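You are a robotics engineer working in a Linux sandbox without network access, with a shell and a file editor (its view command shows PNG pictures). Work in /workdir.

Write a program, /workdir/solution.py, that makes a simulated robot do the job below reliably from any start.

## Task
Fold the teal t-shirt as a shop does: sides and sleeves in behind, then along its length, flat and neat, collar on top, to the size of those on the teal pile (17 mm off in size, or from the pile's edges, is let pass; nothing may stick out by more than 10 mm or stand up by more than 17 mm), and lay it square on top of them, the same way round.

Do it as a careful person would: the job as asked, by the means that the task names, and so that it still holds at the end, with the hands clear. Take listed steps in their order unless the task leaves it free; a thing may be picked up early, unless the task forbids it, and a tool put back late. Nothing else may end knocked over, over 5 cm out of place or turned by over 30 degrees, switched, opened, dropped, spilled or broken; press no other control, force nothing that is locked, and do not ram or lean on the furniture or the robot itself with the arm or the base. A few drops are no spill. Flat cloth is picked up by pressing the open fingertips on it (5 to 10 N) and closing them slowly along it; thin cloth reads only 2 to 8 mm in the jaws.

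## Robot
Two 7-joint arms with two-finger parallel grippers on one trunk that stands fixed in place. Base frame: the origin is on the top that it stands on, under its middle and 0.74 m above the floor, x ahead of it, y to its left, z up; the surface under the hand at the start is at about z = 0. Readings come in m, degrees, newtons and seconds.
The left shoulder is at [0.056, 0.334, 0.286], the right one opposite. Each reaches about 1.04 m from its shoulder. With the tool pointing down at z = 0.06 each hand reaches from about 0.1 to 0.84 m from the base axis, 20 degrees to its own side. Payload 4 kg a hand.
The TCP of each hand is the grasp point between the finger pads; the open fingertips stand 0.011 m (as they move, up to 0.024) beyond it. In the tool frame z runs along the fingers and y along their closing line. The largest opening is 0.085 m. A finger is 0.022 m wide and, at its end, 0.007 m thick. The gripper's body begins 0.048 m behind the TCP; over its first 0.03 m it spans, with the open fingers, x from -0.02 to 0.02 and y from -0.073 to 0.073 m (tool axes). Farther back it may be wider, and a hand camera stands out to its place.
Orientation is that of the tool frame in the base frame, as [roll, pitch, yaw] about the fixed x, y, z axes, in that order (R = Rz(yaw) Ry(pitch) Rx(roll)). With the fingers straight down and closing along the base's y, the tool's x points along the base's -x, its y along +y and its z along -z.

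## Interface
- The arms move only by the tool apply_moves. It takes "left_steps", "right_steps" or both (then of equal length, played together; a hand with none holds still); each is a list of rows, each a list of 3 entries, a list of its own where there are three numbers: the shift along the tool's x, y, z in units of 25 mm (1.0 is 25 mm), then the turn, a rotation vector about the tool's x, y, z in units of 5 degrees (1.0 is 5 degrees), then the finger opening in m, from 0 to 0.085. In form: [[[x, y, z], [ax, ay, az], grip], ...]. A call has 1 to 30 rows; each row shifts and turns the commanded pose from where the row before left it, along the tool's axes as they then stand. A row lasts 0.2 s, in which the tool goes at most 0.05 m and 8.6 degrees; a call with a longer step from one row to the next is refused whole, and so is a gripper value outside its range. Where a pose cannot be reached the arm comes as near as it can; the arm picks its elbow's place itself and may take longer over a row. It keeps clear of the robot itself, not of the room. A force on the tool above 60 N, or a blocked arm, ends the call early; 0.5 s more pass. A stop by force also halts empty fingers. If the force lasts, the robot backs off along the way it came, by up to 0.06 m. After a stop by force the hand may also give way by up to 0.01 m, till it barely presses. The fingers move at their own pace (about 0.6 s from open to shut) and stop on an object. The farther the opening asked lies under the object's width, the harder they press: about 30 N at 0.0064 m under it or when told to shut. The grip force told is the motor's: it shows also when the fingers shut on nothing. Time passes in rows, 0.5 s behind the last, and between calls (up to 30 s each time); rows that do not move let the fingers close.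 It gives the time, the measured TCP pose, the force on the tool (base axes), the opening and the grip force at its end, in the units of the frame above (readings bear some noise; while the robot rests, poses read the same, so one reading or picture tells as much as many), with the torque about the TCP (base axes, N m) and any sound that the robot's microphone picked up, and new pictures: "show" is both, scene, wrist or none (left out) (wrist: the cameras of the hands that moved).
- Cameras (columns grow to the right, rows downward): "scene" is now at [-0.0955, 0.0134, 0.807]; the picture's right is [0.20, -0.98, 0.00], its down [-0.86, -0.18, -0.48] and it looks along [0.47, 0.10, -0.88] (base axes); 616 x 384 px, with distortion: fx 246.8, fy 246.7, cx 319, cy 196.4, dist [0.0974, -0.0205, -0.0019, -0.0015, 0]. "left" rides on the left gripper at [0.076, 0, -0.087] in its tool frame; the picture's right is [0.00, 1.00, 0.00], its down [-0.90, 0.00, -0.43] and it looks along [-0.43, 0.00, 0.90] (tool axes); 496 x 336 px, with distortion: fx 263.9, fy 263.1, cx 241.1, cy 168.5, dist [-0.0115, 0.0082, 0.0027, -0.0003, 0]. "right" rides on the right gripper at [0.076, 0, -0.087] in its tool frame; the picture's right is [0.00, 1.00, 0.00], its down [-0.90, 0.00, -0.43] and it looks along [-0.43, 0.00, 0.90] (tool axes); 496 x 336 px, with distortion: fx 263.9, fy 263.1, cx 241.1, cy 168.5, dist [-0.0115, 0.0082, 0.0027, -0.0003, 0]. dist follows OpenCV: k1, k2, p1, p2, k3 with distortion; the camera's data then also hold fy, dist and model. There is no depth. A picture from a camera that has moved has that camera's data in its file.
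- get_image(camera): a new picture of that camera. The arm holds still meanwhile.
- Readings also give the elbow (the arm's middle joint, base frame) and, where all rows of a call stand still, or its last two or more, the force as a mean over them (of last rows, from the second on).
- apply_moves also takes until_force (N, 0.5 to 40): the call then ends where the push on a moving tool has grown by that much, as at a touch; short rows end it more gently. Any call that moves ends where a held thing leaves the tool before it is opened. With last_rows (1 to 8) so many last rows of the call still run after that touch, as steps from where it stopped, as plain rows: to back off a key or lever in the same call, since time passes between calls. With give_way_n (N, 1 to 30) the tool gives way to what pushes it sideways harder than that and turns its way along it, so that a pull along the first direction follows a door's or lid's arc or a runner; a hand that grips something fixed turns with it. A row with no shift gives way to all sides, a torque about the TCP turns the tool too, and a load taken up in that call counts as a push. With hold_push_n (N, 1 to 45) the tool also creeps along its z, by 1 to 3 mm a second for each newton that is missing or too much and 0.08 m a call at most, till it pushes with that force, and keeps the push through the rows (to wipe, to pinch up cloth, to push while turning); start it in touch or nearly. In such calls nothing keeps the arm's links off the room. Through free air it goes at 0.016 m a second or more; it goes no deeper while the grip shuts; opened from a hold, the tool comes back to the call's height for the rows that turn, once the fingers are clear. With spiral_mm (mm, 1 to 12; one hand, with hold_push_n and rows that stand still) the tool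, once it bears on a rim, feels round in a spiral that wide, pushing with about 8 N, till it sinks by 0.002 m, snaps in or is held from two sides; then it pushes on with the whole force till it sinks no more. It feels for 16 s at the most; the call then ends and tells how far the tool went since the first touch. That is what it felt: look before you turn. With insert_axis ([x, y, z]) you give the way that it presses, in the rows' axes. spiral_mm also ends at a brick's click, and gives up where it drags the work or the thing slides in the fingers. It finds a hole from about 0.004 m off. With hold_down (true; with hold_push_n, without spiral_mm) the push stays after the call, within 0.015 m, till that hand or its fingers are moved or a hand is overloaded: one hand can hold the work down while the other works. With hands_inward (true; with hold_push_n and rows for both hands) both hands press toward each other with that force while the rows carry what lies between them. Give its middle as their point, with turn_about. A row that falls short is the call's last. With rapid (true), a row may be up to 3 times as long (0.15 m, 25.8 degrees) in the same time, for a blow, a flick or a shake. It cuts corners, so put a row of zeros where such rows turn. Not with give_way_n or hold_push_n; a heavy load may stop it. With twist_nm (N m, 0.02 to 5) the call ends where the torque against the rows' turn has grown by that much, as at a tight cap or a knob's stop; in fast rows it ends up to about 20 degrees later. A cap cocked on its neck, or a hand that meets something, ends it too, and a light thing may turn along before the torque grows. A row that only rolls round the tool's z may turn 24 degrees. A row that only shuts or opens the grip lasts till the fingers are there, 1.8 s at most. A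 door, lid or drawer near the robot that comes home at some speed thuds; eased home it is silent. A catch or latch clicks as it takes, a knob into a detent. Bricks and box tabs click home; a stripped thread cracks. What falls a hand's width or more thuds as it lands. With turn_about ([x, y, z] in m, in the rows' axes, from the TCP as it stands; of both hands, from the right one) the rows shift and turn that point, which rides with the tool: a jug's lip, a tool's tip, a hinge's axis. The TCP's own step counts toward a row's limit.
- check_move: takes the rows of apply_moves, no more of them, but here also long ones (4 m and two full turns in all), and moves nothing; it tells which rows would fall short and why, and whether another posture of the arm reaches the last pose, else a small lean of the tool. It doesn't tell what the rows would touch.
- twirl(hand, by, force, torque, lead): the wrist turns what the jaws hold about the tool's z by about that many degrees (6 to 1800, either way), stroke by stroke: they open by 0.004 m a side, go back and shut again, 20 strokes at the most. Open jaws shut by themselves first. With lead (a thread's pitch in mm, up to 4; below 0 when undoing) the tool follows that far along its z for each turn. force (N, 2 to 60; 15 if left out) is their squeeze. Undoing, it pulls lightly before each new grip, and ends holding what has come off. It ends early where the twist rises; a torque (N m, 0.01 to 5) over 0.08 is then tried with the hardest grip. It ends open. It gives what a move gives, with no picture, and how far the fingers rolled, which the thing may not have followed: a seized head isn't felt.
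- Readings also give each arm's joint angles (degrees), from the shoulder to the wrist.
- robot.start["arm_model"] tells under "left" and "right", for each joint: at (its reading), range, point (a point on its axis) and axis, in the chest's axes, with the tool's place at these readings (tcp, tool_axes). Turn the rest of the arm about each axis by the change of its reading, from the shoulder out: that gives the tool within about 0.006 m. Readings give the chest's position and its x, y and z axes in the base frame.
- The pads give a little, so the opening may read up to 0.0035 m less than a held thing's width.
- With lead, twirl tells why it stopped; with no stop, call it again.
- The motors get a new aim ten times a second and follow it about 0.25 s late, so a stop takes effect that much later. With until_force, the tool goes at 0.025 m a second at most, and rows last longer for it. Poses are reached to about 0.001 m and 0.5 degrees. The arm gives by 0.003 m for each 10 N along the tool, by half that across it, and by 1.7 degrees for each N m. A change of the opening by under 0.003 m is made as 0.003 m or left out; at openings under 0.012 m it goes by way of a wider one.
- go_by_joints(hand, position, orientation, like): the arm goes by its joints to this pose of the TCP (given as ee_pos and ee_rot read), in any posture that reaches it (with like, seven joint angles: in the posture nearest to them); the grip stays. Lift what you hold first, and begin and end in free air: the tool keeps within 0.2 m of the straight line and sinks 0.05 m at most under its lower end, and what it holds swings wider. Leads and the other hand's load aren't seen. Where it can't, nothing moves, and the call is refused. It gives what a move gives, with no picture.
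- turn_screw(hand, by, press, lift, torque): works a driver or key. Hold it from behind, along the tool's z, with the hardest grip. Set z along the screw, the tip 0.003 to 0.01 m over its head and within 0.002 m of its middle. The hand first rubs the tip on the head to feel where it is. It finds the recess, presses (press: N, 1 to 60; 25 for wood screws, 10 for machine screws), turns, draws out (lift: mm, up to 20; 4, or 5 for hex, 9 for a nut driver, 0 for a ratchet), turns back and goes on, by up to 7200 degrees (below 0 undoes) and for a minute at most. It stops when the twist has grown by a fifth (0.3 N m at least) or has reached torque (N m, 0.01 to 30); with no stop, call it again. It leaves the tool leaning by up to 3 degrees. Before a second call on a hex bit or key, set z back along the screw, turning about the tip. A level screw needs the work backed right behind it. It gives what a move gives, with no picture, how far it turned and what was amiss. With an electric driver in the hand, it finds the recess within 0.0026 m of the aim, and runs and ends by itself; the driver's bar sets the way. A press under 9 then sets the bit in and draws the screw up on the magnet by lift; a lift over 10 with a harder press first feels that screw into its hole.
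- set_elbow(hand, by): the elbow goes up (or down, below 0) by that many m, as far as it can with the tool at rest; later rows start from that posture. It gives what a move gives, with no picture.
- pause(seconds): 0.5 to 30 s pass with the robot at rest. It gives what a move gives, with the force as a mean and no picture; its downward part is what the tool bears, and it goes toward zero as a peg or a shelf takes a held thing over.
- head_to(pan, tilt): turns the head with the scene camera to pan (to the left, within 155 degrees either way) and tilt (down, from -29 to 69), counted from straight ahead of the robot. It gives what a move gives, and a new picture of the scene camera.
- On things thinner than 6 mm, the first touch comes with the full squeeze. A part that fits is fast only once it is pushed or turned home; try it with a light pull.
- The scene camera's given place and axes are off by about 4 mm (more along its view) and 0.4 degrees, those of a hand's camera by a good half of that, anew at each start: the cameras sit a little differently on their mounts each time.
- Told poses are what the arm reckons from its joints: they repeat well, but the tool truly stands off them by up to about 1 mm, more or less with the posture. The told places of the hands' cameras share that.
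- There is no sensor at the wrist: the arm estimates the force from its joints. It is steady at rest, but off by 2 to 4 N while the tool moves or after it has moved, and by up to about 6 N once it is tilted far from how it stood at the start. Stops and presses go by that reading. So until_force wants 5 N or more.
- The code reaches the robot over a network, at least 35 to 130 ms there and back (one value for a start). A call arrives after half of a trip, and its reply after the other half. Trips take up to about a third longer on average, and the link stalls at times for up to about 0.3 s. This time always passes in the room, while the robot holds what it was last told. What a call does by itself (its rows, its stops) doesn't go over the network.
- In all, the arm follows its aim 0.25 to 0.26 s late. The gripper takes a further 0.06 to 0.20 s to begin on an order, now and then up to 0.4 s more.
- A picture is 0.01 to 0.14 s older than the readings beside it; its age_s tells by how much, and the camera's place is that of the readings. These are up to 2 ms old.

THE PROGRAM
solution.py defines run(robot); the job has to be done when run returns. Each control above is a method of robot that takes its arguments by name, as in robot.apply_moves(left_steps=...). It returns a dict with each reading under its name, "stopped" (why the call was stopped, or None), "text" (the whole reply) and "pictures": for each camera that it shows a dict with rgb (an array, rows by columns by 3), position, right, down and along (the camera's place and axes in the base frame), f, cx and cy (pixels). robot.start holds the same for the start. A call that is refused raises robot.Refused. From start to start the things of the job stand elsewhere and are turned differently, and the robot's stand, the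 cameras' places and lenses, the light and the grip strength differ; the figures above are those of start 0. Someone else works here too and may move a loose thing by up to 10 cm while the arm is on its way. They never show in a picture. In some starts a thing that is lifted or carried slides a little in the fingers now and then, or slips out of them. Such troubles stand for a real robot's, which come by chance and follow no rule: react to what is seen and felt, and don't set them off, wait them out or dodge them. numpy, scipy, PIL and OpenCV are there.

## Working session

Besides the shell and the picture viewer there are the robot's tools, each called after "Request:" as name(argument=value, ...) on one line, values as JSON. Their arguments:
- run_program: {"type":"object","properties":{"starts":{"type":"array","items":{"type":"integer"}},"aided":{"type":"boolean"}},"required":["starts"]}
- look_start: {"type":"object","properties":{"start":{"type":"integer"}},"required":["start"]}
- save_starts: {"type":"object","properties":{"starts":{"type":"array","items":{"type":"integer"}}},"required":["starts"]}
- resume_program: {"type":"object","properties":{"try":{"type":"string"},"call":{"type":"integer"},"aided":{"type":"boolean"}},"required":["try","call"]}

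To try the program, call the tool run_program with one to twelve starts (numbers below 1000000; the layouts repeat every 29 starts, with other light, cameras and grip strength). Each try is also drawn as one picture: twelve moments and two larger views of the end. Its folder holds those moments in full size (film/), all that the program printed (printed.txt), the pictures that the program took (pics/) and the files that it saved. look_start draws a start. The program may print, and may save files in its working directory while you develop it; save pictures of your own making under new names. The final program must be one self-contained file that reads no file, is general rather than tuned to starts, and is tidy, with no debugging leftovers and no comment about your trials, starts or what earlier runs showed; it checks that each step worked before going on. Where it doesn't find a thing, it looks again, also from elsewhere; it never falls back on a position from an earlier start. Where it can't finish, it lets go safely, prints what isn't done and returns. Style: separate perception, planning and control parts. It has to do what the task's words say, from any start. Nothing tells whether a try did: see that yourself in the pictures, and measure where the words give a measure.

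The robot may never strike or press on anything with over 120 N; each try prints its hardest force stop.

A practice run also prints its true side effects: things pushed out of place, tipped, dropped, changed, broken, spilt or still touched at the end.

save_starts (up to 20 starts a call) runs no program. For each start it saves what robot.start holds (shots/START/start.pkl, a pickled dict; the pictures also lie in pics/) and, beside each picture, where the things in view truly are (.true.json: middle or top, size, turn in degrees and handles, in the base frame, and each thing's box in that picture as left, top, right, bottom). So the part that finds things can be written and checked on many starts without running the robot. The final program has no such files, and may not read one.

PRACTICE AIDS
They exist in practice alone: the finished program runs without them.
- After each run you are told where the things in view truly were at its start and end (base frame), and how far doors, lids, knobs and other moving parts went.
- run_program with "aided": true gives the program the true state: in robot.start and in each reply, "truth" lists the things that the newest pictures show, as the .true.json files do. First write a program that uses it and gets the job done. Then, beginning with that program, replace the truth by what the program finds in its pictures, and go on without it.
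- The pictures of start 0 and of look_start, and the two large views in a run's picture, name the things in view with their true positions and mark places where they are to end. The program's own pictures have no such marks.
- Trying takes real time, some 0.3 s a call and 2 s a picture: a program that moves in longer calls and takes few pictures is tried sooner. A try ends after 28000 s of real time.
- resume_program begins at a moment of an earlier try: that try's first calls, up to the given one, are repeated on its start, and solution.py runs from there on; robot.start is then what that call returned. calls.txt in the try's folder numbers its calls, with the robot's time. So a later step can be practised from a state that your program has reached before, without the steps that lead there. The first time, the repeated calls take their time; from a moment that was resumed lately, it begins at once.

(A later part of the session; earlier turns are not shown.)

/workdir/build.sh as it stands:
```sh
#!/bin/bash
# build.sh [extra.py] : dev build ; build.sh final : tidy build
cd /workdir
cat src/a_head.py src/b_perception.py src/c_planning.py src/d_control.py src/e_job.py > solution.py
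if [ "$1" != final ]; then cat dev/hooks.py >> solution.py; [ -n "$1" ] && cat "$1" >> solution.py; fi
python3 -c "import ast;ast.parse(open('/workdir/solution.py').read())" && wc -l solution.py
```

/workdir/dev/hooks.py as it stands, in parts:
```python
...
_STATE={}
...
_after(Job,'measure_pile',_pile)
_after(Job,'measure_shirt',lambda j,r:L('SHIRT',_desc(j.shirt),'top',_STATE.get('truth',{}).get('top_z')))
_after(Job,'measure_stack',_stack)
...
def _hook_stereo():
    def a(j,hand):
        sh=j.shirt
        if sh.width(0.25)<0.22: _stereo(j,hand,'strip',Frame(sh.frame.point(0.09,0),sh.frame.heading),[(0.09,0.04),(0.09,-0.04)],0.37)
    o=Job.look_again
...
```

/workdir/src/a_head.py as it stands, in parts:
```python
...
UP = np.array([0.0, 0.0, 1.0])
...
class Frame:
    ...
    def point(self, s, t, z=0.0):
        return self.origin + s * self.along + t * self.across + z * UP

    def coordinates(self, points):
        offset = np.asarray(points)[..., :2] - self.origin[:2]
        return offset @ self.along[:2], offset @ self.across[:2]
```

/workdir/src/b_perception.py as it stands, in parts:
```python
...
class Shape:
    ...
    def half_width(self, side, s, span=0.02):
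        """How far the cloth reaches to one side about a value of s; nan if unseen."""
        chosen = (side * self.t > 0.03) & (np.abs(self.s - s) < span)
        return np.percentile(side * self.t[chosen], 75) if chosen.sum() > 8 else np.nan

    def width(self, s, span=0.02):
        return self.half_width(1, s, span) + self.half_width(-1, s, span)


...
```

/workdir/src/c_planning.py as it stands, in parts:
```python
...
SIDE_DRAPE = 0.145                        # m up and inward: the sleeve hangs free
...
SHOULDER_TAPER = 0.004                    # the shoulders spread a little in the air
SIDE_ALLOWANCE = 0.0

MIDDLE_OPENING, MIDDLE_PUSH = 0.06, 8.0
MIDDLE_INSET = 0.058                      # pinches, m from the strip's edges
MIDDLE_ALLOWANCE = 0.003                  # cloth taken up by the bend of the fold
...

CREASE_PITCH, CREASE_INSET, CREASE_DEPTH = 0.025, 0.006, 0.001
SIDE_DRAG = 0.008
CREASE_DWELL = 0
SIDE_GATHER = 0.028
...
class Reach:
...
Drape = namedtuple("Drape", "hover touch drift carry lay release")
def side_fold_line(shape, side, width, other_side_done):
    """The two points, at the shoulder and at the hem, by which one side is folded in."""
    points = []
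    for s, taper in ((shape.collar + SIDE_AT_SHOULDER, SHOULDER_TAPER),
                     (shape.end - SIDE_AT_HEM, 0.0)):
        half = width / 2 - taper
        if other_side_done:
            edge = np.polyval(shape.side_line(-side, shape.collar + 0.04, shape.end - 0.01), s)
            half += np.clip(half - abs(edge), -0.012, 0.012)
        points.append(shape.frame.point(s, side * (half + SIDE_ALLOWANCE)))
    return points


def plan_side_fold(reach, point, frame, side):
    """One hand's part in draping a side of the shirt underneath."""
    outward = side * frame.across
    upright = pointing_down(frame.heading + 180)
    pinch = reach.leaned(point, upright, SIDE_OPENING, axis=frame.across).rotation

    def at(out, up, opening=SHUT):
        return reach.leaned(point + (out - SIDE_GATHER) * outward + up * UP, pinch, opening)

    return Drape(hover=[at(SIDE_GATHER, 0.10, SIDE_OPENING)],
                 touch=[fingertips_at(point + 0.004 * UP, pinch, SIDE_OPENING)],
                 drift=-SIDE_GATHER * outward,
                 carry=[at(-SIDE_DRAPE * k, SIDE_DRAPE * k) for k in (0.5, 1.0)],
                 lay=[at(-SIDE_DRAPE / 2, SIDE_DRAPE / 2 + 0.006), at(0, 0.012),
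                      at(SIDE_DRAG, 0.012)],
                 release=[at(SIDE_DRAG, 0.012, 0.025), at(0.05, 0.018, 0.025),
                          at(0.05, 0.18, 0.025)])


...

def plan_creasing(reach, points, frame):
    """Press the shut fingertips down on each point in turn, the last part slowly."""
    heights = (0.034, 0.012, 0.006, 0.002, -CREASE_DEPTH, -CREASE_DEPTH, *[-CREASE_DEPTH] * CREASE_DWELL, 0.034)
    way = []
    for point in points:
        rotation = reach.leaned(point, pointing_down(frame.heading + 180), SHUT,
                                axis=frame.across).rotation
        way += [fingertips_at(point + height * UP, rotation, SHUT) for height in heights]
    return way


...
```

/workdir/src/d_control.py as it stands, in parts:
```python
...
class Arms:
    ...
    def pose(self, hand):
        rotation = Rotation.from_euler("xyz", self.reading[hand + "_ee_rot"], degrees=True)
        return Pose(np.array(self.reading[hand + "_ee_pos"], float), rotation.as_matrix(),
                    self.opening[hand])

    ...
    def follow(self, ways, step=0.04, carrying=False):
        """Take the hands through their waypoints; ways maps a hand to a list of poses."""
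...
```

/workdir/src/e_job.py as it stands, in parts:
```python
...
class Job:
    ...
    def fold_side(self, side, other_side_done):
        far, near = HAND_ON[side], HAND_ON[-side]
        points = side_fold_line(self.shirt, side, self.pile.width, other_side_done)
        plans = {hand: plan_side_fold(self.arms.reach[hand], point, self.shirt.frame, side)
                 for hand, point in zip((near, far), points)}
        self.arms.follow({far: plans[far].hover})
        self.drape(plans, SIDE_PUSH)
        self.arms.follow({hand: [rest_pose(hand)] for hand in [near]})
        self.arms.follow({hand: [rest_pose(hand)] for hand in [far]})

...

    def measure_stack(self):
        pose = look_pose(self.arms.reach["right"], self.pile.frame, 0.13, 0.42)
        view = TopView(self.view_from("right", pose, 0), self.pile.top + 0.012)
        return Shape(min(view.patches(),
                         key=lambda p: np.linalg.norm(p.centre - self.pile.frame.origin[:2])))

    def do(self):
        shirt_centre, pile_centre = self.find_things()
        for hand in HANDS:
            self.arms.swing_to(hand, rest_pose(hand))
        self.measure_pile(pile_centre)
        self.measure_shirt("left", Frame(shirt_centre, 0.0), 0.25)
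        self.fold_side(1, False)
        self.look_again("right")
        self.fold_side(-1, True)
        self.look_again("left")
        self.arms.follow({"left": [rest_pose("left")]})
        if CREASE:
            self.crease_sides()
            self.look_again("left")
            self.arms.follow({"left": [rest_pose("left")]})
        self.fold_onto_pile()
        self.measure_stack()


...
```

Request:
run_program(starts=[6,12,25,18,1,2], aided=true)

```text
start 6: the program ran to its end; ended at 173 s after 62 calls; force stops 0; side effects: none; picture: runs/023_start6/film.png
truly, at the start (base frame, m): teal t-shirt middle [0.384, 0.017, 0.002], its own corners (two of the hem, then the upper outer ends) [[0.615, -0.15, 0.002], [0.616, 0.183, 0.002], [0.27, 0.269, 0.003], [0.269, -0.235, 0.003]], the middle of its top edge [0.181, 0.017, 0.002], 100% lying open; folded teal t-shirt middle [0.383, -0.374, 0.031], turned 94.0 degrees; dye lot cards box middle [0.565, 0.385, 0.03], turned -90.0 degrees; folded teal t-shirt middle [0.371, -0.38, 0.01], turned 91.0 degrees; purple shade leaf middle [0.386, 0.495, 0.016], turned -91.0 degrees; orange shade leaf middle [0.312, 0.495, 0.016], turned -89.0 degrees; leaf rest middle [0.275, 0.495, 0.007], turned -90.0 degrees; blue shade leaf middle [0.238, 0.495, 0.016], turned -93.0 degrees
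truly, at the end (base frame, m): teal t-shirt middle [0.395, -0.376, 0.055], its own corners (two of the hem, then the upper outer ends) [[0.308, -0.443, 0.046], [0.325, -0.276, 0.053], [0.345, -0.395, 0.047], [0.332, -0.347, 0.053]], the middle of its top edge [0.273, -0.384, 0.043], 31% lying open; dye lot cards box middle [0.565, 0.385, 0.03], turned -90.0 degrees; purple shade leaf middle [0.386, 0.495, 0.016], turned -91.0 degrees; folded teal t-shirt middle [0.383, -0.374, 0.031], turned 94.0 degrees; orange shade leaf middle [0.312, 0.495, 0.016], turned -89.0 degrees; folded teal t-shirt middle [0.371, -0.38, 0.01], turned 91.0 degrees; leaf rest middle [0.275, 0.495, 0.007], turned -90.0 degrees; blue shade leaf middle [0.238, 0.495, 0.016], turned -93.0 degrees; yellow shade leaf middle [0.164, 0.495, 0.016], turned -88.0 degrees
VARY {'CREASE_DEPTH': 0.001, 'CREASE_INSET': 0.003, 'CREASE_DWELL': 0}
STACK s -118..113 t -103..112 disc 4 -5 dh -0.4 | disc [390, -382] hd 3.5 col -121 len 229 L 105 113 99 90 R 97 93 88 83
  top 80 corners [(-82, -60), (-54, 105), (-42, -14), (-52, 33)]

start 12: the program ran to its end; ended at 171 s after 62 calls; force stops 0; side effects: none; picture: runs/023_start12/film.png
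truly, at the start (base frame, m): teal t-shirt middle [0.39, 0.003, 0.002], its own corners (two of the hem, then the upper outer ends) [[0.629, -0.153, 0.002], [0.613, 0.18, 0.002], [0.263, 0.249, 0.003], [0.287, -0.255, 0.003]], the middle of its top edge [0.187, -0.007, 0.002], 100% lying open; folded teal t-shirt middle [0.409, -0.375, 0.031], turned 100.0 degrees; folded teal t-shirt middle [0.398, -0.387, 0.01], turned 98.0 degrees; dye lot cards box middle [0.615, 0.385, 0.03], turned -90.0 degrees; purple shade leaf middle [0.436, 0.495, 0.016], turned -91.0 degrees; orange shade leaf middle [0.362, 0.495, 0.016], turned -89.0 degrees; leaf rest middle [0.325, 0.495, 0.007], turned -90.0 degrees; blue shade leaf middle [0.288, 0.495, 0.016], turned -93.0 degrees; yellow shade leaf middle [0.214, 0.495, 0.016], turned -88.0 degrees
truly, at the end (base frame, m): teal t-shirt middle [0.427, -0.369, 0.06], its own corners (two of the hem, then the upper outer ends) [[0.336, -0.445, 0.046], [0.351, -0.337, 0.043], [0.386, -0.325, 0.085], [0.372, -0.369, 0.063]], the middle of its top edge [0.316, -0.393, 0.043], 27% lying open; purple shade leaf middle [0.436, 0.495, 0.016], turned -91.0 degrees; orange shade leaf middle [0.362, 0.495, 0.016], turned -89.0 degrees; dye lot cards box middle [0.615, 0.385, 0.03], turned -90.0 degrees; folded teal t-shirt middle [0.409, -0.375, 0.031], turned 100.0 degrees; leaf rest middle [0.325, 0.495, 0.007], turned -90.0 degrees; blue shade leaf middle [0.288, 0.495, 0.016], turned -93.0 degrees; folded teal t-shirt middle [0.398, -0.387, 0.01], turned 98.0 degrees; yellow shade leaf middle [0.214, 0.495, 0.016], turned -88.0 degrees
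VARY {'CREASE_DEPTH': 0.005, 'CREASE_INSET': 0.003, 'CREASE_DWELL': 0}
STACK s -106..115 t -94..109 disc 10 -3 dh -2.8 | disc [428, -374] hd 7.4 col -113 len 217 L 105 100 97 R 94 91 86
  top 90 corners [(-92, -56), (-58, 47), (-22, 52), (-43, 12)]

start 25: the program ran to its end; ended at 176 s after 63 calls; force stops 0; side effects: none; picture: runs/023_start25/film.png
truly, at the start (base frame, m): teal t-shirt middle [0.399, -0.001, 0.002], its own corners (two of the hem, then the upper outer ends) [[0.645, -0.146, 0.002], [0.614, 0.186, 0.002], [0.262, 0.24, 0.003], [0.307, -0.262, 0.003]], the middle of its top edge [0.197, -0.019, 0.002], 100% lying open; folded teal t-shirt middle [0.439, -0.364, 0.031], turned 100.0 degrees; dye lot cards box middle [0.565, 0.385, 0.03], turned -90.0 degrees; folded teal t-shirt middle [0.428, -0.376, 0.01], turned 98.0 degrees; purple shade leaf middle [0.386, 0.495, 0.016], turned -91.0 degrees; orange shade leaf middle [0.312, 0.495, 0.016], turned -89.0 degrees; leaf rest middle [0.275, 0.495, 0.007], turned -90.0 degrees; blue shade leaf middle [0.238, 0.495, 0.016], turned -93.0 degrees
truly, at the end (base frame, m): teal t-shirt middle [0.44, -0.364, 0.054], its own corners (two of the hem, then the upper outer ends) [[0.383, -0.482, 0.033], [0.365, -0.307, 0.056], [0.37, -0.385, 0.049], [0.376, -0.369, 0.061]], the middle of its top edge [0.323, -0.386, 0.042], 32% lying open; dye lot cards box middle [0.565, 0.385, 0.03], turned -90.0 degrees; purple shade leaf middle [0.386, 0.495, 0.016], turned -91.0 degrees; folded teal t-shirt middle [0.439, -0.364, 0.031], turned 100.0 degrees; orange shade leaf middle [0.312, 0.495, 0.016], turned -89.0 degrees; folded teal t-shirt middle [0.428, -0.376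, 0.01], turned 98.0 degrees; leaf rest middle [0.275, 0.495, 0.007], turned -90.0 degrees; blue shade leaf middle [0.238, 0.495, 0.016], turned -93.0 degrees; yellow shade leaf middle [0.164, 0.495, 0.016], turned -88.0 degrees
VARY {'CREASE_DEPTH': 0.001, 'CREASE_INSET': 0.012, 'CREASE_DWELL': 0}
STACK s -127..116 t -106..124 disc -6 8 dh -2.5 | disc [426, -363] hd 8.7 col -122 len 244 L 112 107 99 91 R 113 114 106 97
  top 79 corners [(-71, -99), (-54, 75), (-65, -2), (-56, 12)]

start 18: the program ran to its end; ended at 171 s after 62 calls; force stops 0; side effects: none; picture: runs/023_start18/film.png
truly, at the start (base frame, m): teal t-shirt middle [0.391, 0.002, 0.002], its own corners (two of the hem, then the upper outer ends) [[0.611, -0.179, 0.002], [0.633, 0.153, 0.002], [0.293, 0.262, 0.003], [0.26, -0.242, 0.003]], the middle of its top edge [0.188, 0.015, 0.002], 100% lying open; dye lot cards box middle [0.615, 0.385, 0.03], turned -90.0 degrees; folded teal t-shirt middle [0.39, -0.396, 0.031], turned 78.0 degrees; folded teal t-shirt middle [0.38, -0.394, 0.01], turned 75.0 degrees; purple shade leaf middle [0.436, 0.495, 0.016], turned -91.0 degrees; orange shade leaf middle [0.362, 0.495, 0.016], turned -89.0 degrees; leaf rest middle [0.325, 0.495, 0.007], turned -90.0 degrees; blue shade leaf middle [0.288, 0.495, 0.016], turned -93.0 degrees
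truly, at the end (base frame, m): teal t-shirt middle [0.4, -0.397, 0.057], its own corners (two of the hem, then the upper outer ends) [[0.296, -0.426, 0.054], [0.328, -0.354, 0.047], [0.356, -0.405, 0.046], [0.351, -0.362, 0.068]], the middle of its top edge [0.288, -0.367, 0.043], 28% lying open; purple shade leaf middle [0.436, 0.495, 0.016], turned -91.0 degrees; orange shade leaf middle [0.362, 0.495, 0.016], turned -89.0 degrees; dye lot cards box middle [0.615, 0.385, 0.03], turned -90.0 degrees; folded teal t-shirt middle [0.39, -0.396, 0.031], turned 78.0 degrees; leaf rest middle [0.325, 0.495, 0.007], turned -90.0 degrees; blue shade leaf middle [0.288, 0.495, 0.016], turned -93.0 degrees; folded teal t-shirt middle [0.38, -0.394, 0.01], turned 75.0 degrees; yellow shade leaf middle [0.214, 0.495, 0.016], turned -88.0 degrees
VARY {'CREASE_DEPTH': 0.005, 'CREASE_INSET': 0.012, 'CREASE_DWELL': 0}
STACK s -113..110 t -98..98 disc 3 13 dh 2.0 | disc [397, -386] hd -10.2 col -117 len 223 L 86 81 77 67 R 108 106 100 83
  top 83 corners [(-87, -47), (-71, 30), (-33, -13), (-47, 27)]

start 1: the program ran to its end; ended at 189 s after 65 calls; force stops 0; side effects: none; picture: runs/023_start1/film.png
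truly, at the start (base frame, m): teal t-shirt middle [0.399, 0.039, 0.002], its own corners (two of the hem, then the upper outer ends) [[0.636, -0.12, 0.002], [0.625, 0.212, 0.002], [0.276, 0.287, 0.003], [0.292, -0.217, 0.003]], the middle of its top edge [0.196, 0.032, 0.002], 100% lying open; dye lot cards box middle [0.565, 0.435, 0.03], turned -90.0 degrees; folded teal t-shirt middle [0.38, -0.352, 0.031], turned 91.0 degrees; folded teal t-shirt middle [0.37, -0.356, 0.01], turned 88.0 degrees; purple shade leaf middle [0.386, 0.545, 0.016], turned -91.0 degrees; orange shade leaf middle [0.312, 0.545, 0.016], turned -89.0 degrees; leaf rest middle [0.275, 0.545, 0.007], turned -90.0 degrees; blue shade leaf middle [0.238, 0.545, 0.016], turned -93.0 degrees
truly, at the end (base frame, m): teal t-shirt middle [0.395, -0.352, 0.057], its own corners (two of the hem, then the upper outer ends) [[0.306, -0.406, 0.048], [0.297, -0.297, 0.047], [0.362, -0.378, 0.05], [0.341, -0.309, 0.067]], the middle of its top edge [0.278, -0.35, 0.043], 28% lying open; dye lot cards box middle [0.565, 0.435, 0.03], turned -90.0 degrees; folded teal t-shirt middle [0.38, -0.352, 0.031], turned 91.0 degrees; purple shade leaf middle [0.386, 0.545, 0.016], turned -91.0 degrees; folded teal t-shirt middle [0.37, -0.356, 0.01], turned 88.0 degrees; orange shade leaf middle [0.312, 0.545, 0.016], turned -89.0 degrees; leaf rest middle [0.275, 0.545, 0.007], turned -90.0 degrees; blue shade leaf middle [0.238, 0.545, 0.016], turned -93.0 degrees; yellow shade leaf middle [0.164, 0.545, 0.016], turned -88.0 degrees
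VARY {'CREASE_DEPTH': 0.001, 'CREASE_INSET': 0.008, 'CREASE_DWELL': 5}
STACK s -109..115 t -98..101 disc 9 5 dh 0.4 | disc [393, -348] hd 1.4 col -117 len 221 L 97 91 88 74 R 98 97 93 82
  top 81 corners [(-79, -52), (-86, 57), (-22, -24), (-42, 44)]

start 2: the program ran to its end; ended at 192 s after 65 calls; force stops 0; side effects: none; picture: runs/023_start2/film.png
truly, at the start (base frame, m): teal t-shirt middle [0.395, -0.006, 0.002], its own corners (two of the hem, then the upper outer ends) [[0.64, -0.152, 0.002], [0.611, 0.18, 0.002], [0.258, 0.235, 0.003], [0.304, -0.268, 0.003]], the middle of its top edge [0.193, -0.025, 0.002], 100% lying open; folded teal t-shirt middle [0.501, -0.336, 0.031], turned 91.0 degrees; folded teal t-shirt middle [0.491, -0.34, 0.01], turned 88.0 degrees; dye lot cards box middle [0.565, 0.385, 0.03], turned -90.0 degrees
truly, at the end (base frame, m): teal t-shirt middle [0.519, -0.332, 0.056], its own corners (two of the hem, then the upper outer ends) [[0.427, -0.414, 0.047], [0.451, -0.255, 0.061], [0.494, -0.305, 0.07], [0.484, -0.3, 0.065]], the middle of its top edge [0.403, -0.345, 0.043], 30% lying open; dye lot cards box middle [0.565, 0.385, 0.03], turned -90.0 degrees; purple shade leaf middle [0.386, 0.495, 0.016], turned -91.0 degrees; folded teal t-shirt middle [0.502, -0.336, 0.031], turned 91.0 degrees; orange shade leaf middle [0.312, 0.495, 0.016], turned -89.0 degrees; folded teal t-shirt middle [0.491, -0.34, 0.01], turned 88.0 degrees; leaf rest middle [0.275, 0.495, 0.007], turned -90.0 degrees; blue shade leaf middle [0.238, 0.495, 0.016], turned -93.0 degrees; yellow shade leaf middle [0.164, 0.495, 0.016], turned -88.0 degrees
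VARY {'CREASE_DEPTH': 0.005, 'CREASE_INSET': 0.008, 'CREASE_DWELL': 5}
STACK s -111..119 t -106..113 disc 12 0 dh -3.9 | disc [517, -335] hd -2.4 col -125 len 232 L 93 109 96 83 R 106 109 90 85
  top 85 corners [(-80, -76), (-52, 81), (-11, 30), (-21, 35)]
```

```bash
cd /workdir; python3 dev/hms.py 023; for r in runs/023_*; do echo $r; grep SHIRT $r/log.txt | tail -n +3; done
```

```text
runs/023_start1
SHIRT disc [313, 39] hd 1.2 col -126 len 438 L 86 88 87 85 85 92 92 R 91 88 85 83 90 93 88 top 0.024
SHIRT disc [314, 39] hd 2.8 col -124 len 433 L 89 90 87 86 81 88 84 R 92 91 90 90 98 102 86 top 0.021
runs/023_start12
SHIRT disc [304, 1] hd 1.4 col -122 len 433 L 92 91 93 92 93 95 88 R 86 86 83 83 86 87 85 top 0.028
SHIRT disc [305, 5] hd 1.4 col -124 len 431 L 94 92 92 92 93 95 84 R 89 87 86 86 90 90 82 top 0.025
runs/023_start18
SHIRT disc [308, 7] hd -4.7 col -123 len 434 L 74 77 79 82 85 86 83 R 100 97 93 93 95 97 92 top 0.024
SHIRT disc [310, 6] hd -4.3 col -127 len 435 L 75 77 81 83 84 85 82 R 102 98 95 96 98 99 93 top 0.021
runs/023_start2
SHIRT disc [305, -11] hd 4.2 col -121 len 438 L 87 89 90 91 93 95 93 R 94 92 88 86 87 90 91 top 0.031
SHIRT disc [308, -9] hd 4.4 col -122 len 435 L 91 90 90 93 93 95 91 R 97 95 91 90 91 93 89 top 0.029
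runs/023_start25
SHIRT disc [311, -8] hd 5.0 col -126 len 444 L 91 93 92 91 94 97 102 R 103 97 93 92 98 101 103 top 0.025
SHIRT disc [312, -7] hd 4.9 col -127 len 439 L 91 94 93 93 96 97 96 R 103 104 97 96 99 102 101 top 0.025
runs/023_start6
SHIRT disc [305, 15] hd -1.1 col -126 len 433 L 94 95 94 94 97 99 92 R 88 84 81 83 87 88 85 top 0.024
SHIRT disc [306, 14] hd -0.8 col -127 len 429 L 94 95 95 96 98 100 R 87 86 85 85 88 90 top 0.02
```

View /workdir/viz/a.png

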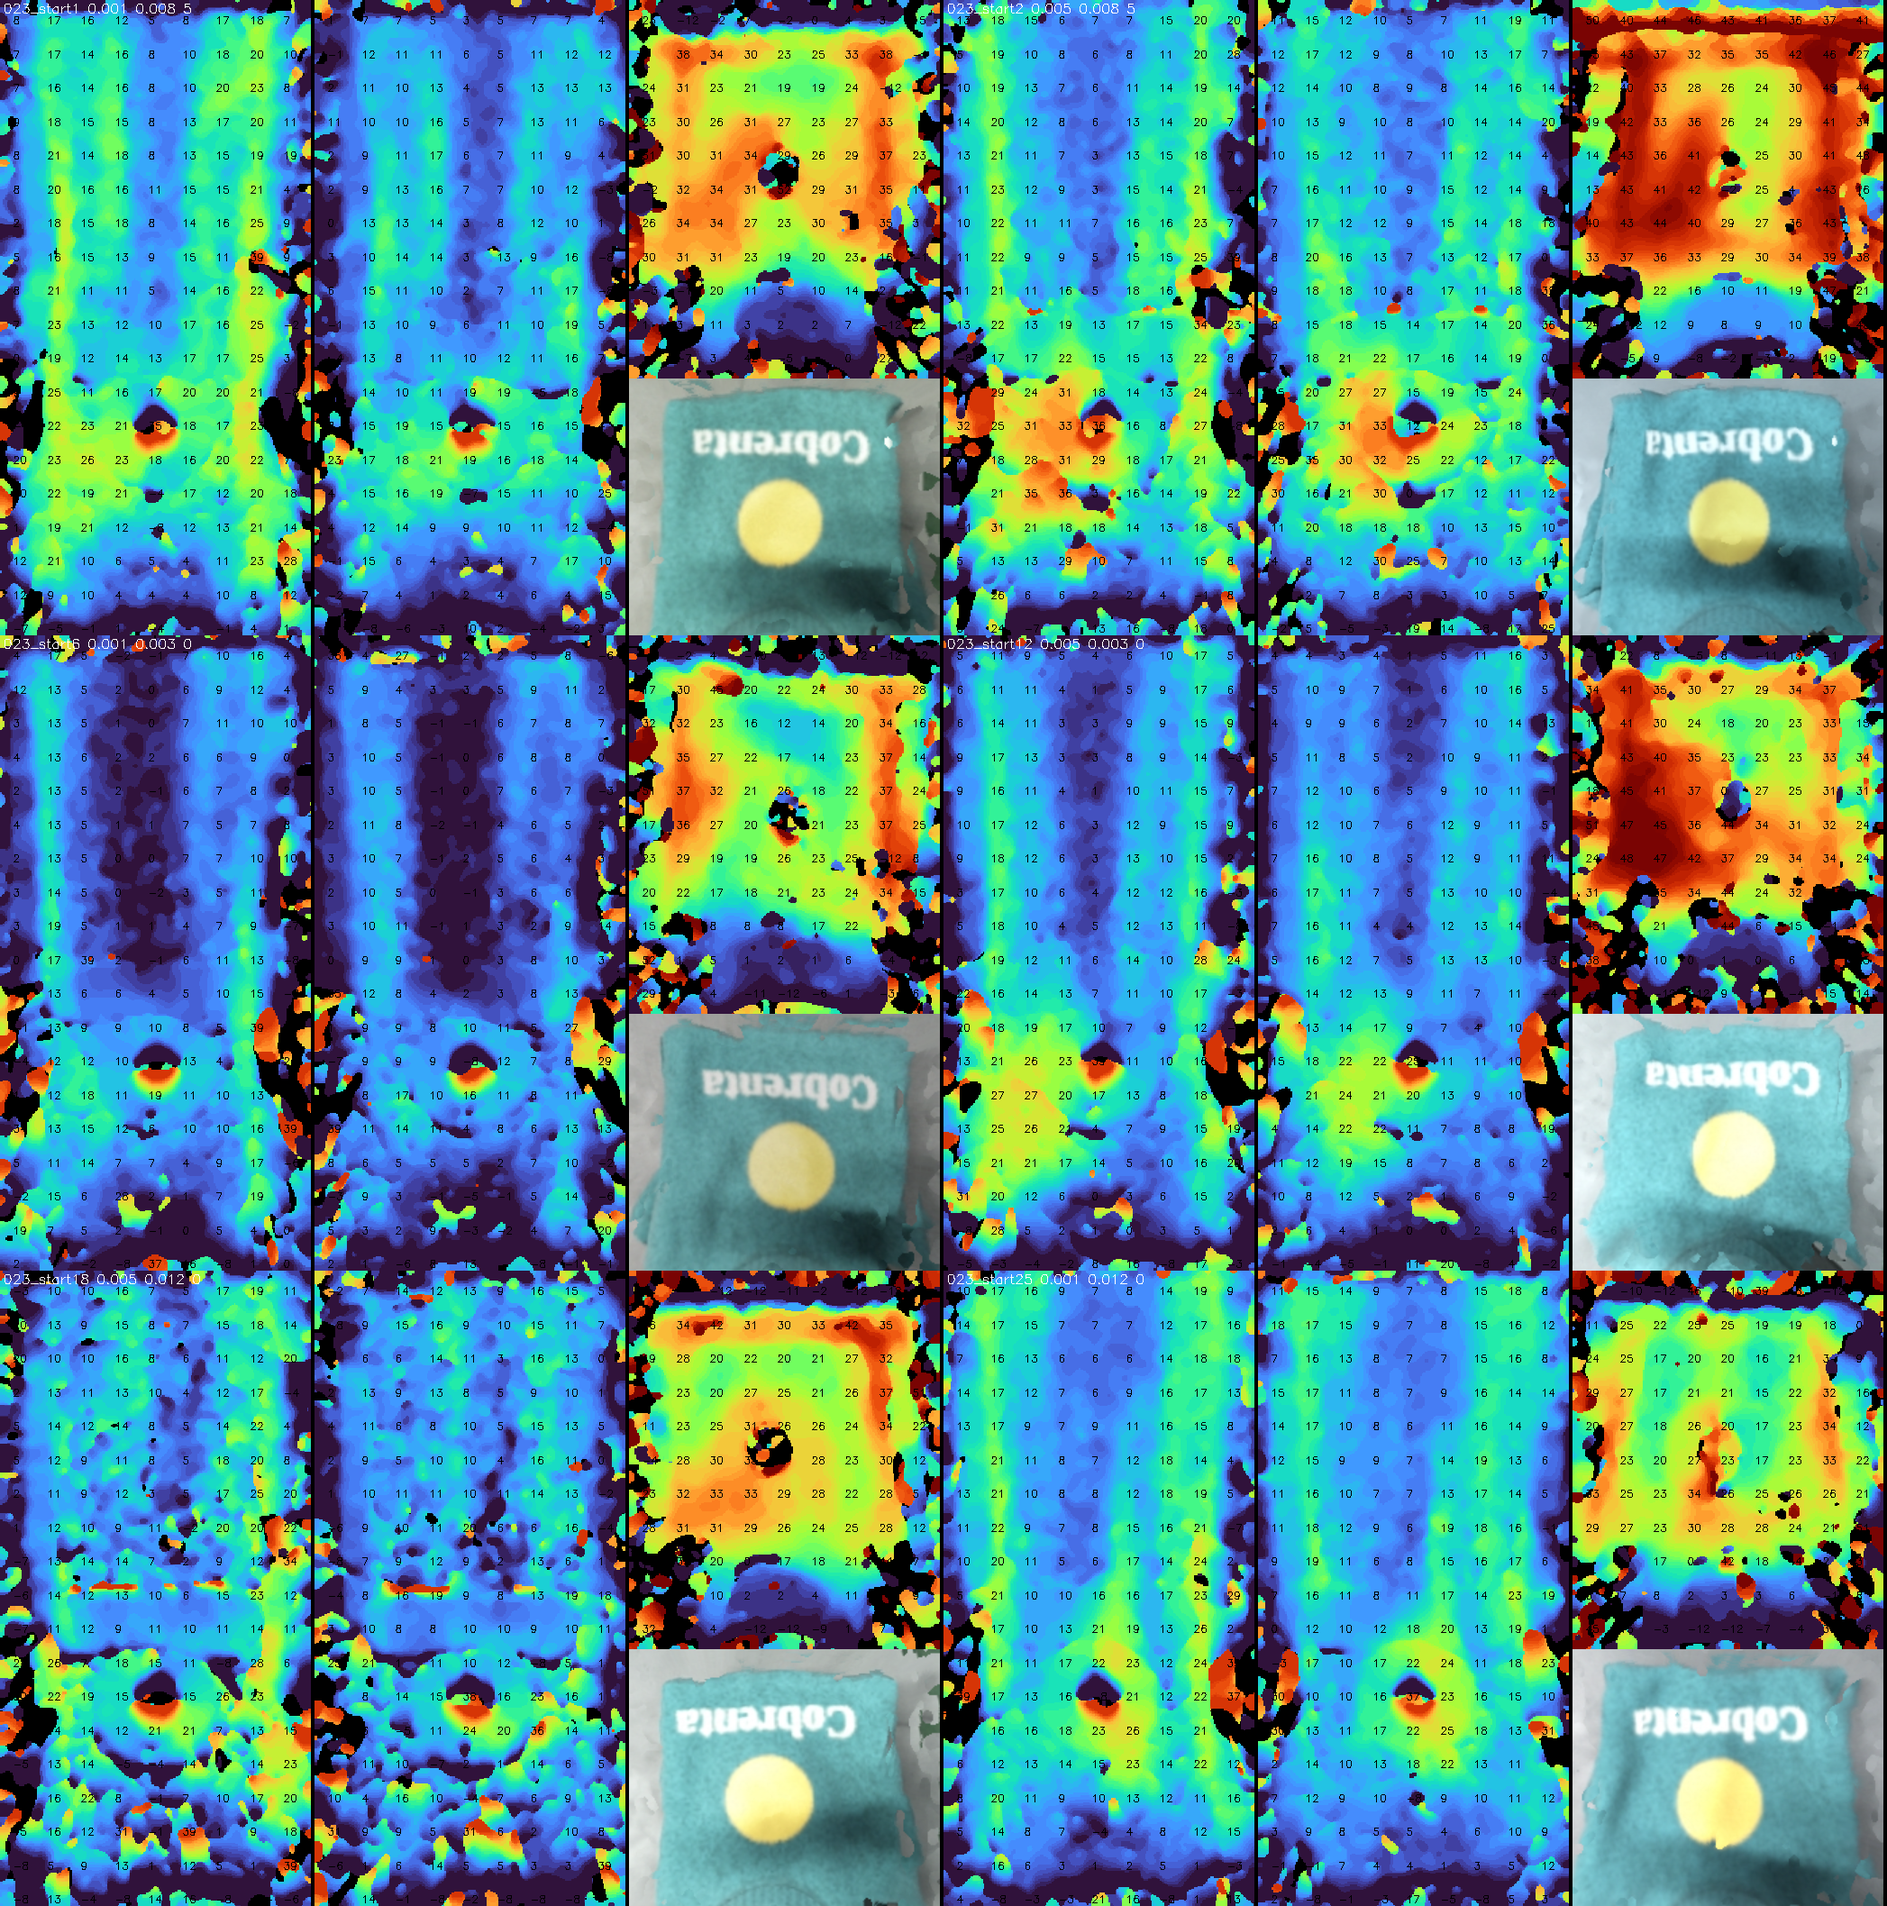

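```bash
cd /workdir; python3 - <<'E'
p='/workdir/src/c_planning.py'; s=open(p).read()
s=s.replace("SIDE_ALLOWANCE = 0.0","SIDE_ALLOWANCE = 0.0\nSTRIP_NARROWER = 0.012\nAPEX = {False: [(0.16, 0.175), (0.15, 0.155)], True: [(0.16, 0.175), (0.15, 0.155)]}")
s=s.replace("MIDDLE_INSET = 0.058","MIDDLE_INSET = 0.052")
s=s.replace("half = width / 2 - taper","half = (width - STRIP_NARROWER) / 2 - taper")
s=s.replace("def plan_side_fold(reach, point, frame, side):","def plan_side_fold(reach, point, frame, side, second):")
s=s.replace('''                 carry=[at(-SIDE_DRAPE * k, SIDE_DRAPE * k) for k in (0.5, 1.0)],
                 lay=[at(-SIDE_DRAPE / 2, SIDE_DRAPE / 2 + 0.006), at(0, 0.012),
                      at(SIDE_DRAG, 0.012)],
''','''                 carry=[at(-a * k, b * k) for k in (0.5, 1.0)],
                 lay=[at(-c, d), at(-c / 2, d / 2 + 0.006), at(0, 0.012),
                      at(SIDE_DRAG, 0.012)],
''').replace('''    return Drape(hover=[at(SIDE_GATHER''','''    (a, b), (c, d) = APEX[second]
    return Drape(hover=[at(SIDE_GATHER''')
s=s.replace("CREASE_PITCH, CREASE_INSET, CREASE_DEPTH = 0.025, 0.006, 0.001","CREASE_PITCH, CREASE_INSET, CREASE_DEPTH = 0.025, 0.008, 0.002")
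s+='''def patting_points(shape, pile):
    """Points round the three folded edges of the shirt on the pile."""
    limit = pile.width / 2 - 0.008
    stations = np.arange(shape.collar + 0.05, shape.end - 0.02, CREASE_PITCH)
    sides = [[shape.frame.point(s, side * (shape.half_width(side, s, 0.012) - 0.014))
              for s in stations] for side in (1, -1)]
    end = [shape.frame.point(shape.end - 0.012, t) for t in np.linspace(0.07, -0.07, 8)]
    points = [p for p in sides[0] + end + sides[1][::-1] if np.isfinite(p).all()]
    s, t = pile.frame.coordinates(points)
    return [pile.frame.point(min(a, pile.length / 2 - 0.004), np.clip(b, -limit, limit), pile.top)
            for a, b in zip(s, t)]


'''
s=s.replace("def plan_creasing(reach, points, frame):","def plan_creasing(reach, points, frame, thickness=0.0):")
s=s.replace("heights = (0.034, 0.012, 0.006, 0.002, -CREASE_DEPTH, -CREASE_DEPTH, *[-CREASE_DEPTH] * CREASE_DWELL, 0.034)","clear = 0.034 + 4 * thickness\n    heights = (clear, *(thickness + h for h in (0.012, 0.006, 0.002, -CREASE_DEPTH, -CREASE_DEPTH)), clear)")
open(p,'w').write(s)
p='/workdir/src/e_job.py'; s=open(p).read()
s=s.replace("plan_side_fold(self.arms.reach[hand], point, self.shirt.frame, side)","plan_side_fold(self.arms.reach[hand], point, self.shirt.frame, side, other_side_done)")
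s=s.replace('''        self.measure_stack()
''','''        self.pat(self.measure_stack())
        self.measure_stack()
''')
s=s.replace('''    def measure_stack(self):''','''    def pat(self, shape):
        way = plan_creasing(self.arms.reach["right"], patting_points(shape, self.pile),
                            self.pile.frame, 0.004)
        raised = lambda pose: pose._replace(position=pose.position + 0.1 * UP)
        self.arms.follow({"right": [raised(way[0])]})
        self.arms.follow({"right": way + [raised(way[-1])]})

    def measure_stack(self):''')
open(p,'w').write(s)
p='/workdir/dev/hooks.py'; s=open(p).read()
s=s.replace("""'top',_STATE.get('truth',{}).get('top_z'))""","""'top',_STATE.get('truth',{}).get('top_z'),'corners',[int(x*1e3) for x in j.shirt.frame.coordinates(_STATE['truth']['own_corners'])[1]] if 'truth' in _STATE else '')""")
s=s.replace("""        if sh.width(0.25)<0.22: _stereo""","""        if sh.width(0.25)<0.22 and not _ST: _stereo""")
open(p,'w').write(s)
E
cat > dev/x.py <<'E'
_hook_stereo()
def _VARY(l):
    i=[6,12,25,18,1,2].index(l)
    global APEX
    APEX=[{False:[(0.16,0.175),(0.15,0.155)],True:[(0.16,0.175),(0.15,0.155)]},
          {False:[(0.19,0.19),(0.16,0.16)],True:[(0.135,0.185),(0.155,0.16)]},
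          {False:[(0.19,0.17),(0.15,0.16)],True:[(0.18,0.165),(0.15,0.16)]}][i%3]
    return {'V':'ABC'[i%3],'CREASE':i>=3}
E
./build.sh dev/x.py
```

```text
764 solution.py
```

Request:
run_program(starts=[6,12,25,18,1,2], aided=true)

```text
start 6: the program ran to its end; ended at 173 s after 62 calls; force stops 0; side effects: none; picture: runs/024_start6/film.png
truly, at the start (base frame, m): teal t-shirt middle [0.384, 0.017, 0.002], its own corners (two of the hem, then the upper outer ends) [[0.615, -0.15, 0.002], [0.616, 0.183, 0.002], [0.27, 0.269, 0.003], [0.269, -0.235, 0.003]], the middle of its top edge [0.181, 0.017, 0.002], 100% lying open; folded teal t-shirt middle [0.383, -0.374, 0.031], turned 94.0 degrees; dye lot cards box middle [0.565, 0.385, 0.03], turned -90.0 degrees; folded teal t-shirt middle [0.371, -0.38, 0.01], turned 91.0 degrees; purple shade leaf middle [0.386, 0.495, 0.016], turned -91.0 degrees; orange shade leaf middle [0.312, 0.495, 0.016], turned -89.0 degrees; leaf rest middle [0.275, 0.495, 0.007], turned -90.0 degrees; blue shade leaf middle [0.238, 0.495, 0.016], turned -93.0 degrees
truly, at the end (base frame, m): teal t-shirt middle [0.394, -0.372, 0.053], its own corners (two of the hem, then the upper outer ends) [[0.302, -0.417, 0.049], [0.307, -0.342, 0.048], [0.355, -0.316, 0.059], [0.342, -0.335, 0.063]], the middle of its top edge [0.281, -0.393, 0.043], 28% lying open; dye lot cards box middle [0.565, 0.385, 0.03], turned -90.0 degrees; purple shade leaf middle [0.386, 0.495, 0.016], turned -91.0 degrees; folded teal t-shirt middle [0.384, -0.374, 0.031], turned 94.0 degrees; orange shade leaf middle [0.312, 0.495, 0.016], turned -89.0 degrees; folded teal t-shirt middle [0.371, -0.38, 0.01], turned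 91.0 degrees; leaf rest middle [0.275, 0.495, 0.007], turned -90.0 degrees; blue shade leaf middle [0.238, 0.495, 0.016], turned -93.0 degrees; yellow shade leaf middle [0.164, 0.495, 0.016], turned -88.0 degrees
VARY {'V': 'A', 'CREASE': False}
STACK s -111..110 t -101..98 disc 7 -3 dh -0.1 | disc [393, -380] hd 3.8 col -117 len 220 L 100 97 90 R 97 94 87
  top 84 corners [(-81, -33), (-75, 40), (-26, 61), (-41, 43)]
STACK s -114..117 t -100..97 disc 8 -1 dh 0.9 | disc [395, -378] hd 4.8 col -121 len 227 L 99 96 91 81 R 98 95 87 80
  top 73 corners [(-86, -34), (-76, 40), (-26, 63), (-41, 45)]

start 12: the program ran to its end; ended at 176 s after 63 calls; force stops 0; side effects: none; picture: runs/024_start12/film.png
truly, at the start (base frame, m): teal t-shirt middle [0.39, 0.003, 0.002], its own corners (two of the hem, then the upper outer ends) [[0.629, -0.153, 0.002], [0.613, 0.18, 0.002], [0.263, 0.249, 0.003], [0.287, -0.255, 0.003]], the middle of its top edge [0.187, -0.007, 0.002], 100% lying open; folded teal t-shirt middle [0.409, -0.375, 0.031], turned 100.0 degrees; folded teal t-shirt middle [0.398, -0.387, 0.01], turned 98.0 degrees; dye lot cards box middle [0.615, 0.385, 0.03], turned -90.0 degrees; purple shade leaf middle [0.436, 0.495, 0.016], turned -91.0 degrees; orange shade leaf middle [0.362, 0.495, 0.016], turned -89.0 degrees; leaf rest middle [0.325, 0.495, 0.007], turned -90.0 degrees; blue shade leaf middle [0.288, 0.495, 0.016], turned -93.0 degrees; yellow shade leaf middle [0.214, 0.495, 0.016], turned -88.0 degrees
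truly, at the end (base frame, m): teal t-shirt middle [0.437, -0.37, 0.053], its own corners (two of the hem, then the upper outer ends) [[0.337, -0.438, 0.045], [0.338, -0.362, 0.049], [0.388, -0.33, 0.059], [0.381, -0.335, 0.064]], the middle of its top edge [0.335, -0.411, 0.047], 27% lying open; purple shade leaf middle [0.436, 0.495, 0.016], turned -91.0 degrees; orange shade leaf middle [0.362, 0.495, 0.016], turned -89.0 degrees; dye lot cards box middle [0.615, 0.385, 0.03], turned -90.0 degrees; folded teal t-shirt middle [0.409, -0.375, 0.031], turned 100.0 degrees; leaf rest middle [0.325, 0.495, 0.007], turned -90.0 degrees; blue shade leaf middle [0.288, 0.495, 0.016], turned -93.0 degrees; folded teal t-shirt middle [0.398, -0.387, 0.01], turned 98.0 degrees; yellow shade leaf middle [0.214, 0.495, 0.016], turned -88.0 degrees
VARY {'V': 'B', 'CREASE': False}
STACK s -96..127 t -98..92 disc 27 -6 dh -0.3 | disc [445, -374] hd 10.0 col -123 len 221 L 96 93 92 79 R 92 88 84 69
  top 77 corners [(-89, -48), (-76, 24), (-23, 46), (-32, 43)]
STACK s -94..131 t -104..92 disc 36 -9 dh 2.7 | disc [454, -375] hd 13.0 col -131 len 226 L 99 99 95 82 R 91 87 82 72
  top 72 corners [(-90, -49), (-76, 24), (-21, 47), (-29, 43)]

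start 25: the program ran to its end; ended at 157 s after 55 calls; force stops 1, the hardest at 60 N; side effects: wash pile was pushed out of place; wash tee is still touched; picture: runs/024_start25/film.png
truly, at the start (base frame, m): teal t-shirt middle [0.399, -0.001, 0.002], its own corners (two of the hem, then the upper outer ends) [[0.645, -0.146, 0.002], [0.614, 0.186, 0.002], [0.262, 0.24, 0.003], [0.307, -0.262, 0.003]], the middle of its top edge [0.197, -0.019, 0.002], 100% lying open; folded teal t-shirt middle [0.439, -0.364, 0.031], turned 100.0 degrees; dye lot cards box middle [0.565, 0.385, 0.03], turned -90.0 degrees; folded teal t-shirt middle [0.428, -0.376, 0.01], turned 98.0 degrees; purple shade leaf middle [0.386, 0.495, 0.016], turned -91.0 degrees; orange shade leaf middle [0.312, 0.495, 0.016], turned -89.0 degrees; leaf rest middle [0.275, 0.495, 0.007], turned -90.0 degrees; blue shade leaf middle [0.238, 0.495, 0.016], turned -93.0 degrees
truly, at the end (base frame, m): teal t-shirt middle [0.462, -0.346, 0.034], its own corners (two of the hem, then the upper outer ends) [[0.43, -0.453, 0.048], [0.369, -0.319, 0.036], [0.381, -0.307, 0.04], [0.393, -0.338, 0.058]], the middle of its top edge [0.347, -0.37, 0.043], 29% lying open; folded teal t-shirt middle [0.424, -0.41, 0.01], turned 81.0 degrees; folded teal t-shirt middle [0.382, -0.44, 0.031], turned 61.0 degrees; dye lot cards box middle [0.565, 0.385, 0.03], turned -90.0 degrees; purple shade leaf middle [0.386, 0.495, 0.016], turned -91.0 degrees; orange shade leaf middle [0.312, 0.495, 0.016], turned -89.0 degrees; leaf rest middle [0.275, 0.495, 0.007], turned -90.0 degrees; blue shade leaf middle [0.238, 0.495, 0.016], turned -93.0 degrees; yellow shade leaf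 middle [0.164, 0.495, 0.016], turned -88.0 degrees
VARY {'V': 'C', 'CREASE': False}
STACK s -119..123 t -106..113 disc 1 1 dh -0.4 | disc [434, -369] hd 10.8 col -120 len 240 L 109 107 98 96 R 106 104 95 92
  top 80 corners [(-68, -69), (-57, 61), (-47, 61), (-50, 21)]
Not done: a move was stopped: stopped in row 6 (right hand): the force on the tool passed its limit at 60 N (the readings are from after the stop); the commanded pose is now the measured one

start 18: the program ran to its end; ended at 55 s after 20 calls; force stops 0; side effects: none; picture: runs/024_start18/film.png
truly, at the start (base frame, m): teal t-shirt middle [0.391, 0.002, 0.002], its own corners (two of the hem, then the upper outer ends) [[0.611, -0.179, 0.002], [0.633, 0.153, 0.002], [0.293, 0.262, 0.003], [0.26, -0.242, 0.003]], the middle of its top edge [0.188, 0.015, 0.002], 100% lying open; dye lot cards box middle [0.615, 0.385, 0.03], turned -90.0 degrees; folded teal t-shirt middle [0.39, -0.396, 0.031], turned 78.0 degrees; folded teal t-shirt middle [0.38, -0.394, 0.01], turned 75.0 degrees; purple shade leaf middle [0.436, 0.495, 0.016], turned -91.0 degrees; orange shade leaf middle [0.362, 0.495, 0.016], turned -89.0 degrees; leaf rest middle [0.325, 0.495, 0.007], turned -90.0 degrees; blue shade leaf middle [0.288, 0.495, 0.016], turned -93.0 degrees
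truly, at the end (base frame, m): teal t-shirt middle [0.389, -0.026, 0.005], its own corners (two of the hem, then the upper outer ends) [[0.607, -0.173, 0.002], [0.624, 0.006, 0.002], [0.27, -0.06, 0.001], [0.258, -0.229, 0.002]], the middle of its top edge [0.194, 0.029, 0.002], 74% lying open; purple shade leaf middle [0.436, 0.495, 0.016], turned -91.0 degrees; orange shade leaf middle [0.362, 0.495, 0.016], turned -89.0 degrees; dye lot cards box middle [0.615, 0.385, 0.03], turned -90.0 degrees; leaf rest middle [0.325, 0.495, 0.007], turned -90.0 degrees; blue shade leaf middle [0.288, 0.495, 0.016], turned -93.0 degrees; yellow shade leaf middle [0.214, 0.495, 0.016], turned -88.0 degrees
VARY {'V': 'A', 'CREASE': True}
Not done: the print on the shirt's front is not in sight

start 1: the program ran to its end; ended at 215 s after 73 calls; force stops 0; side effects: none; picture: runs/024_start1/film.png
truly, at the start (base frame, m): teal t-shirt middle [0.399, 0.039, 0.002], its own corners (two of the hem, then the upper outer ends) [[0.636, -0.12, 0.002], [0.625, 0.212, 0.002], [0.276, 0.287, 0.003], [0.292, -0.217, 0.003]], the middle of its top edge [0.196, 0.032, 0.002], 100% lying open; dye lot cards box middle [0.565, 0.435, 0.03], turned -90.0 degrees; folded teal t-shirt middle [0.38, -0.352, 0.031], turned 91.0 degrees; folded teal t-shirt middle [0.37, -0.356, 0.01], turned 88.0 degrees; purple shade leaf middle [0.386, 0.545, 0.016], turned -91.0 degrees; orange shade leaf middle [0.312, 0.545, 0.016], turned -89.0 degrees; leaf rest middle [0.275, 0.545, 0.007], turned -90.0 degrees; blue shade leaf middle [0.238, 0.545, 0.016], turned -93.0 degrees
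truly, at the end (base frame, m): teal t-shirt middle [0.396, -0.349, 0.053], its own corners (two of the hem, then the upper outer ends) [[0.287, -0.406, 0.043], [0.293, -0.32, 0.047], [0.363, -0.305, 0.057], [0.358, -0.305, 0.059]], the middle of its top edge [0.284, -0.353, 0.043], 27% lying open; dye lot cards box middle [0.565, 0.435, 0.03], turned -90.0 degrees; folded teal t-shirt middle [0.38, -0.352, 0.031], turned 91.0 degrees; purple shade leaf middle [0.386, 0.545, 0.016], turned -91.0 degrees; folded teal t-shirt middle [0.37, -0.356, 0.01], turned 88.0 degrees; orange shade leaf middle [0.312, 0.545, 0.016], turned -89.0 degrees; leaf rest middle [0.275, 0.545, 0.007], turned -90.0 degrees; blue shade leaf middle [0.238, 0.545, 0.016], turned -93.0 degrees; yellow shade leaf middle [0.164, 0.545, 0.016], turned -88.0 degrees
VARY {'V': 'B', 'CREASE': True}
STACK s -112..113 t -92..93 disc 9 1 dh -0.7 | disc [393, -351] hd 0.2 col -119 len 221 L 90 87 82 68 R 95 90 85 75
  top 82 corners [(-96, -53), (-87, 29), (-23, 46), (-29, 46)]
STACK s -104..120 t -93..96 disc 18 9 dh -0.2 | disc [403, -343] hd 0.7 col -121 len 222 L 86 83 78 65 R 102 97 94 77
  top 73 corners [(-98, -51), (-90, 34), (-20, 47), (-25, 47)]

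start 2: the program ran to its end; ended at 219 s after 73 calls; force stops 0; side effects: none; picture: runs/024_start2/film.png
truly, at the start (base frame, m): teal t-shirt middle [0.395, -0.006, 0.002], its own corners (two of the hem, then the upper outer ends) [[0.64, -0.152, 0.002], [0.611, 0.18, 0.002], [0.258, 0.235, 0.003], [0.304, -0.268, 0.003]], the middle of its top edge [0.193, -0.025, 0.002], 100% lying open; folded teal t-shirt middle [0.501, -0.336, 0.031], turned 91.0 degrees; folded teal t-shirt middle [0.491, -0.34, 0.01], turned 88.0 degrees; dye lot cards box middle [0.565, 0.385, 0.03], turned -90.0 degrees
truly, at the end (base frame, m): teal t-shirt middle [0.521, -0.334, 0.054], its own corners (two of the hem, then the upper outer ends) [[0.425, -0.395, 0.044], [0.447, -0.301, 0.048], [0.496, -0.294, 0.068], [0.461, -0.319, 0.061]], the middle of its top edge [0.404, -0.343, 0.043], 30% lying open; dye lot cards box middle [0.565, 0.385, 0.03], turned -90.0 degrees; purple shade leaf middle [0.386, 0.495, 0.016], turned -91.0 degrees; folded teal t-shirt middle [0.502, -0.336, 0.031], turned 91.0 degrees; orange shade leaf middle [0.312, 0.495, 0.016], turned -89.0 degrees; folded teal t-shirt middle [0.491, -0.34, 0.01], turned 88.0 degrees; leaf rest middle [0.275, 0.495, 0.007], turned -90.0 degrees; blue shade leaf middle [0.238, 0.495, 0.016], turned -93.0 degrees; yellow shade leaf middle [0.164, 0.495, 0.016], turned -88.0 degrees
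VARY {'V': 'C', 'CREASE': True}
STACK s -109..122 t -100..98 disc 9 -4 dh 0.8 | disc [515, -339] hd 2.3 col -119 len 229 L 102 98 96 83 R 93 92 88 80
  top 81 corners [(-78, -57), (-57, 35), (-9, 37), (-44, 16)]
STACK s -109..126 t -99..99 disc 13 0 dh 1.5 | disc [519, -335] hd 3.0 col -122 len 233 L 100 95 94 84 R 97 96 92 90
  top 75 corners [(-82, -57), (-58, 35), (-8, 41), (-44, 17)]
```

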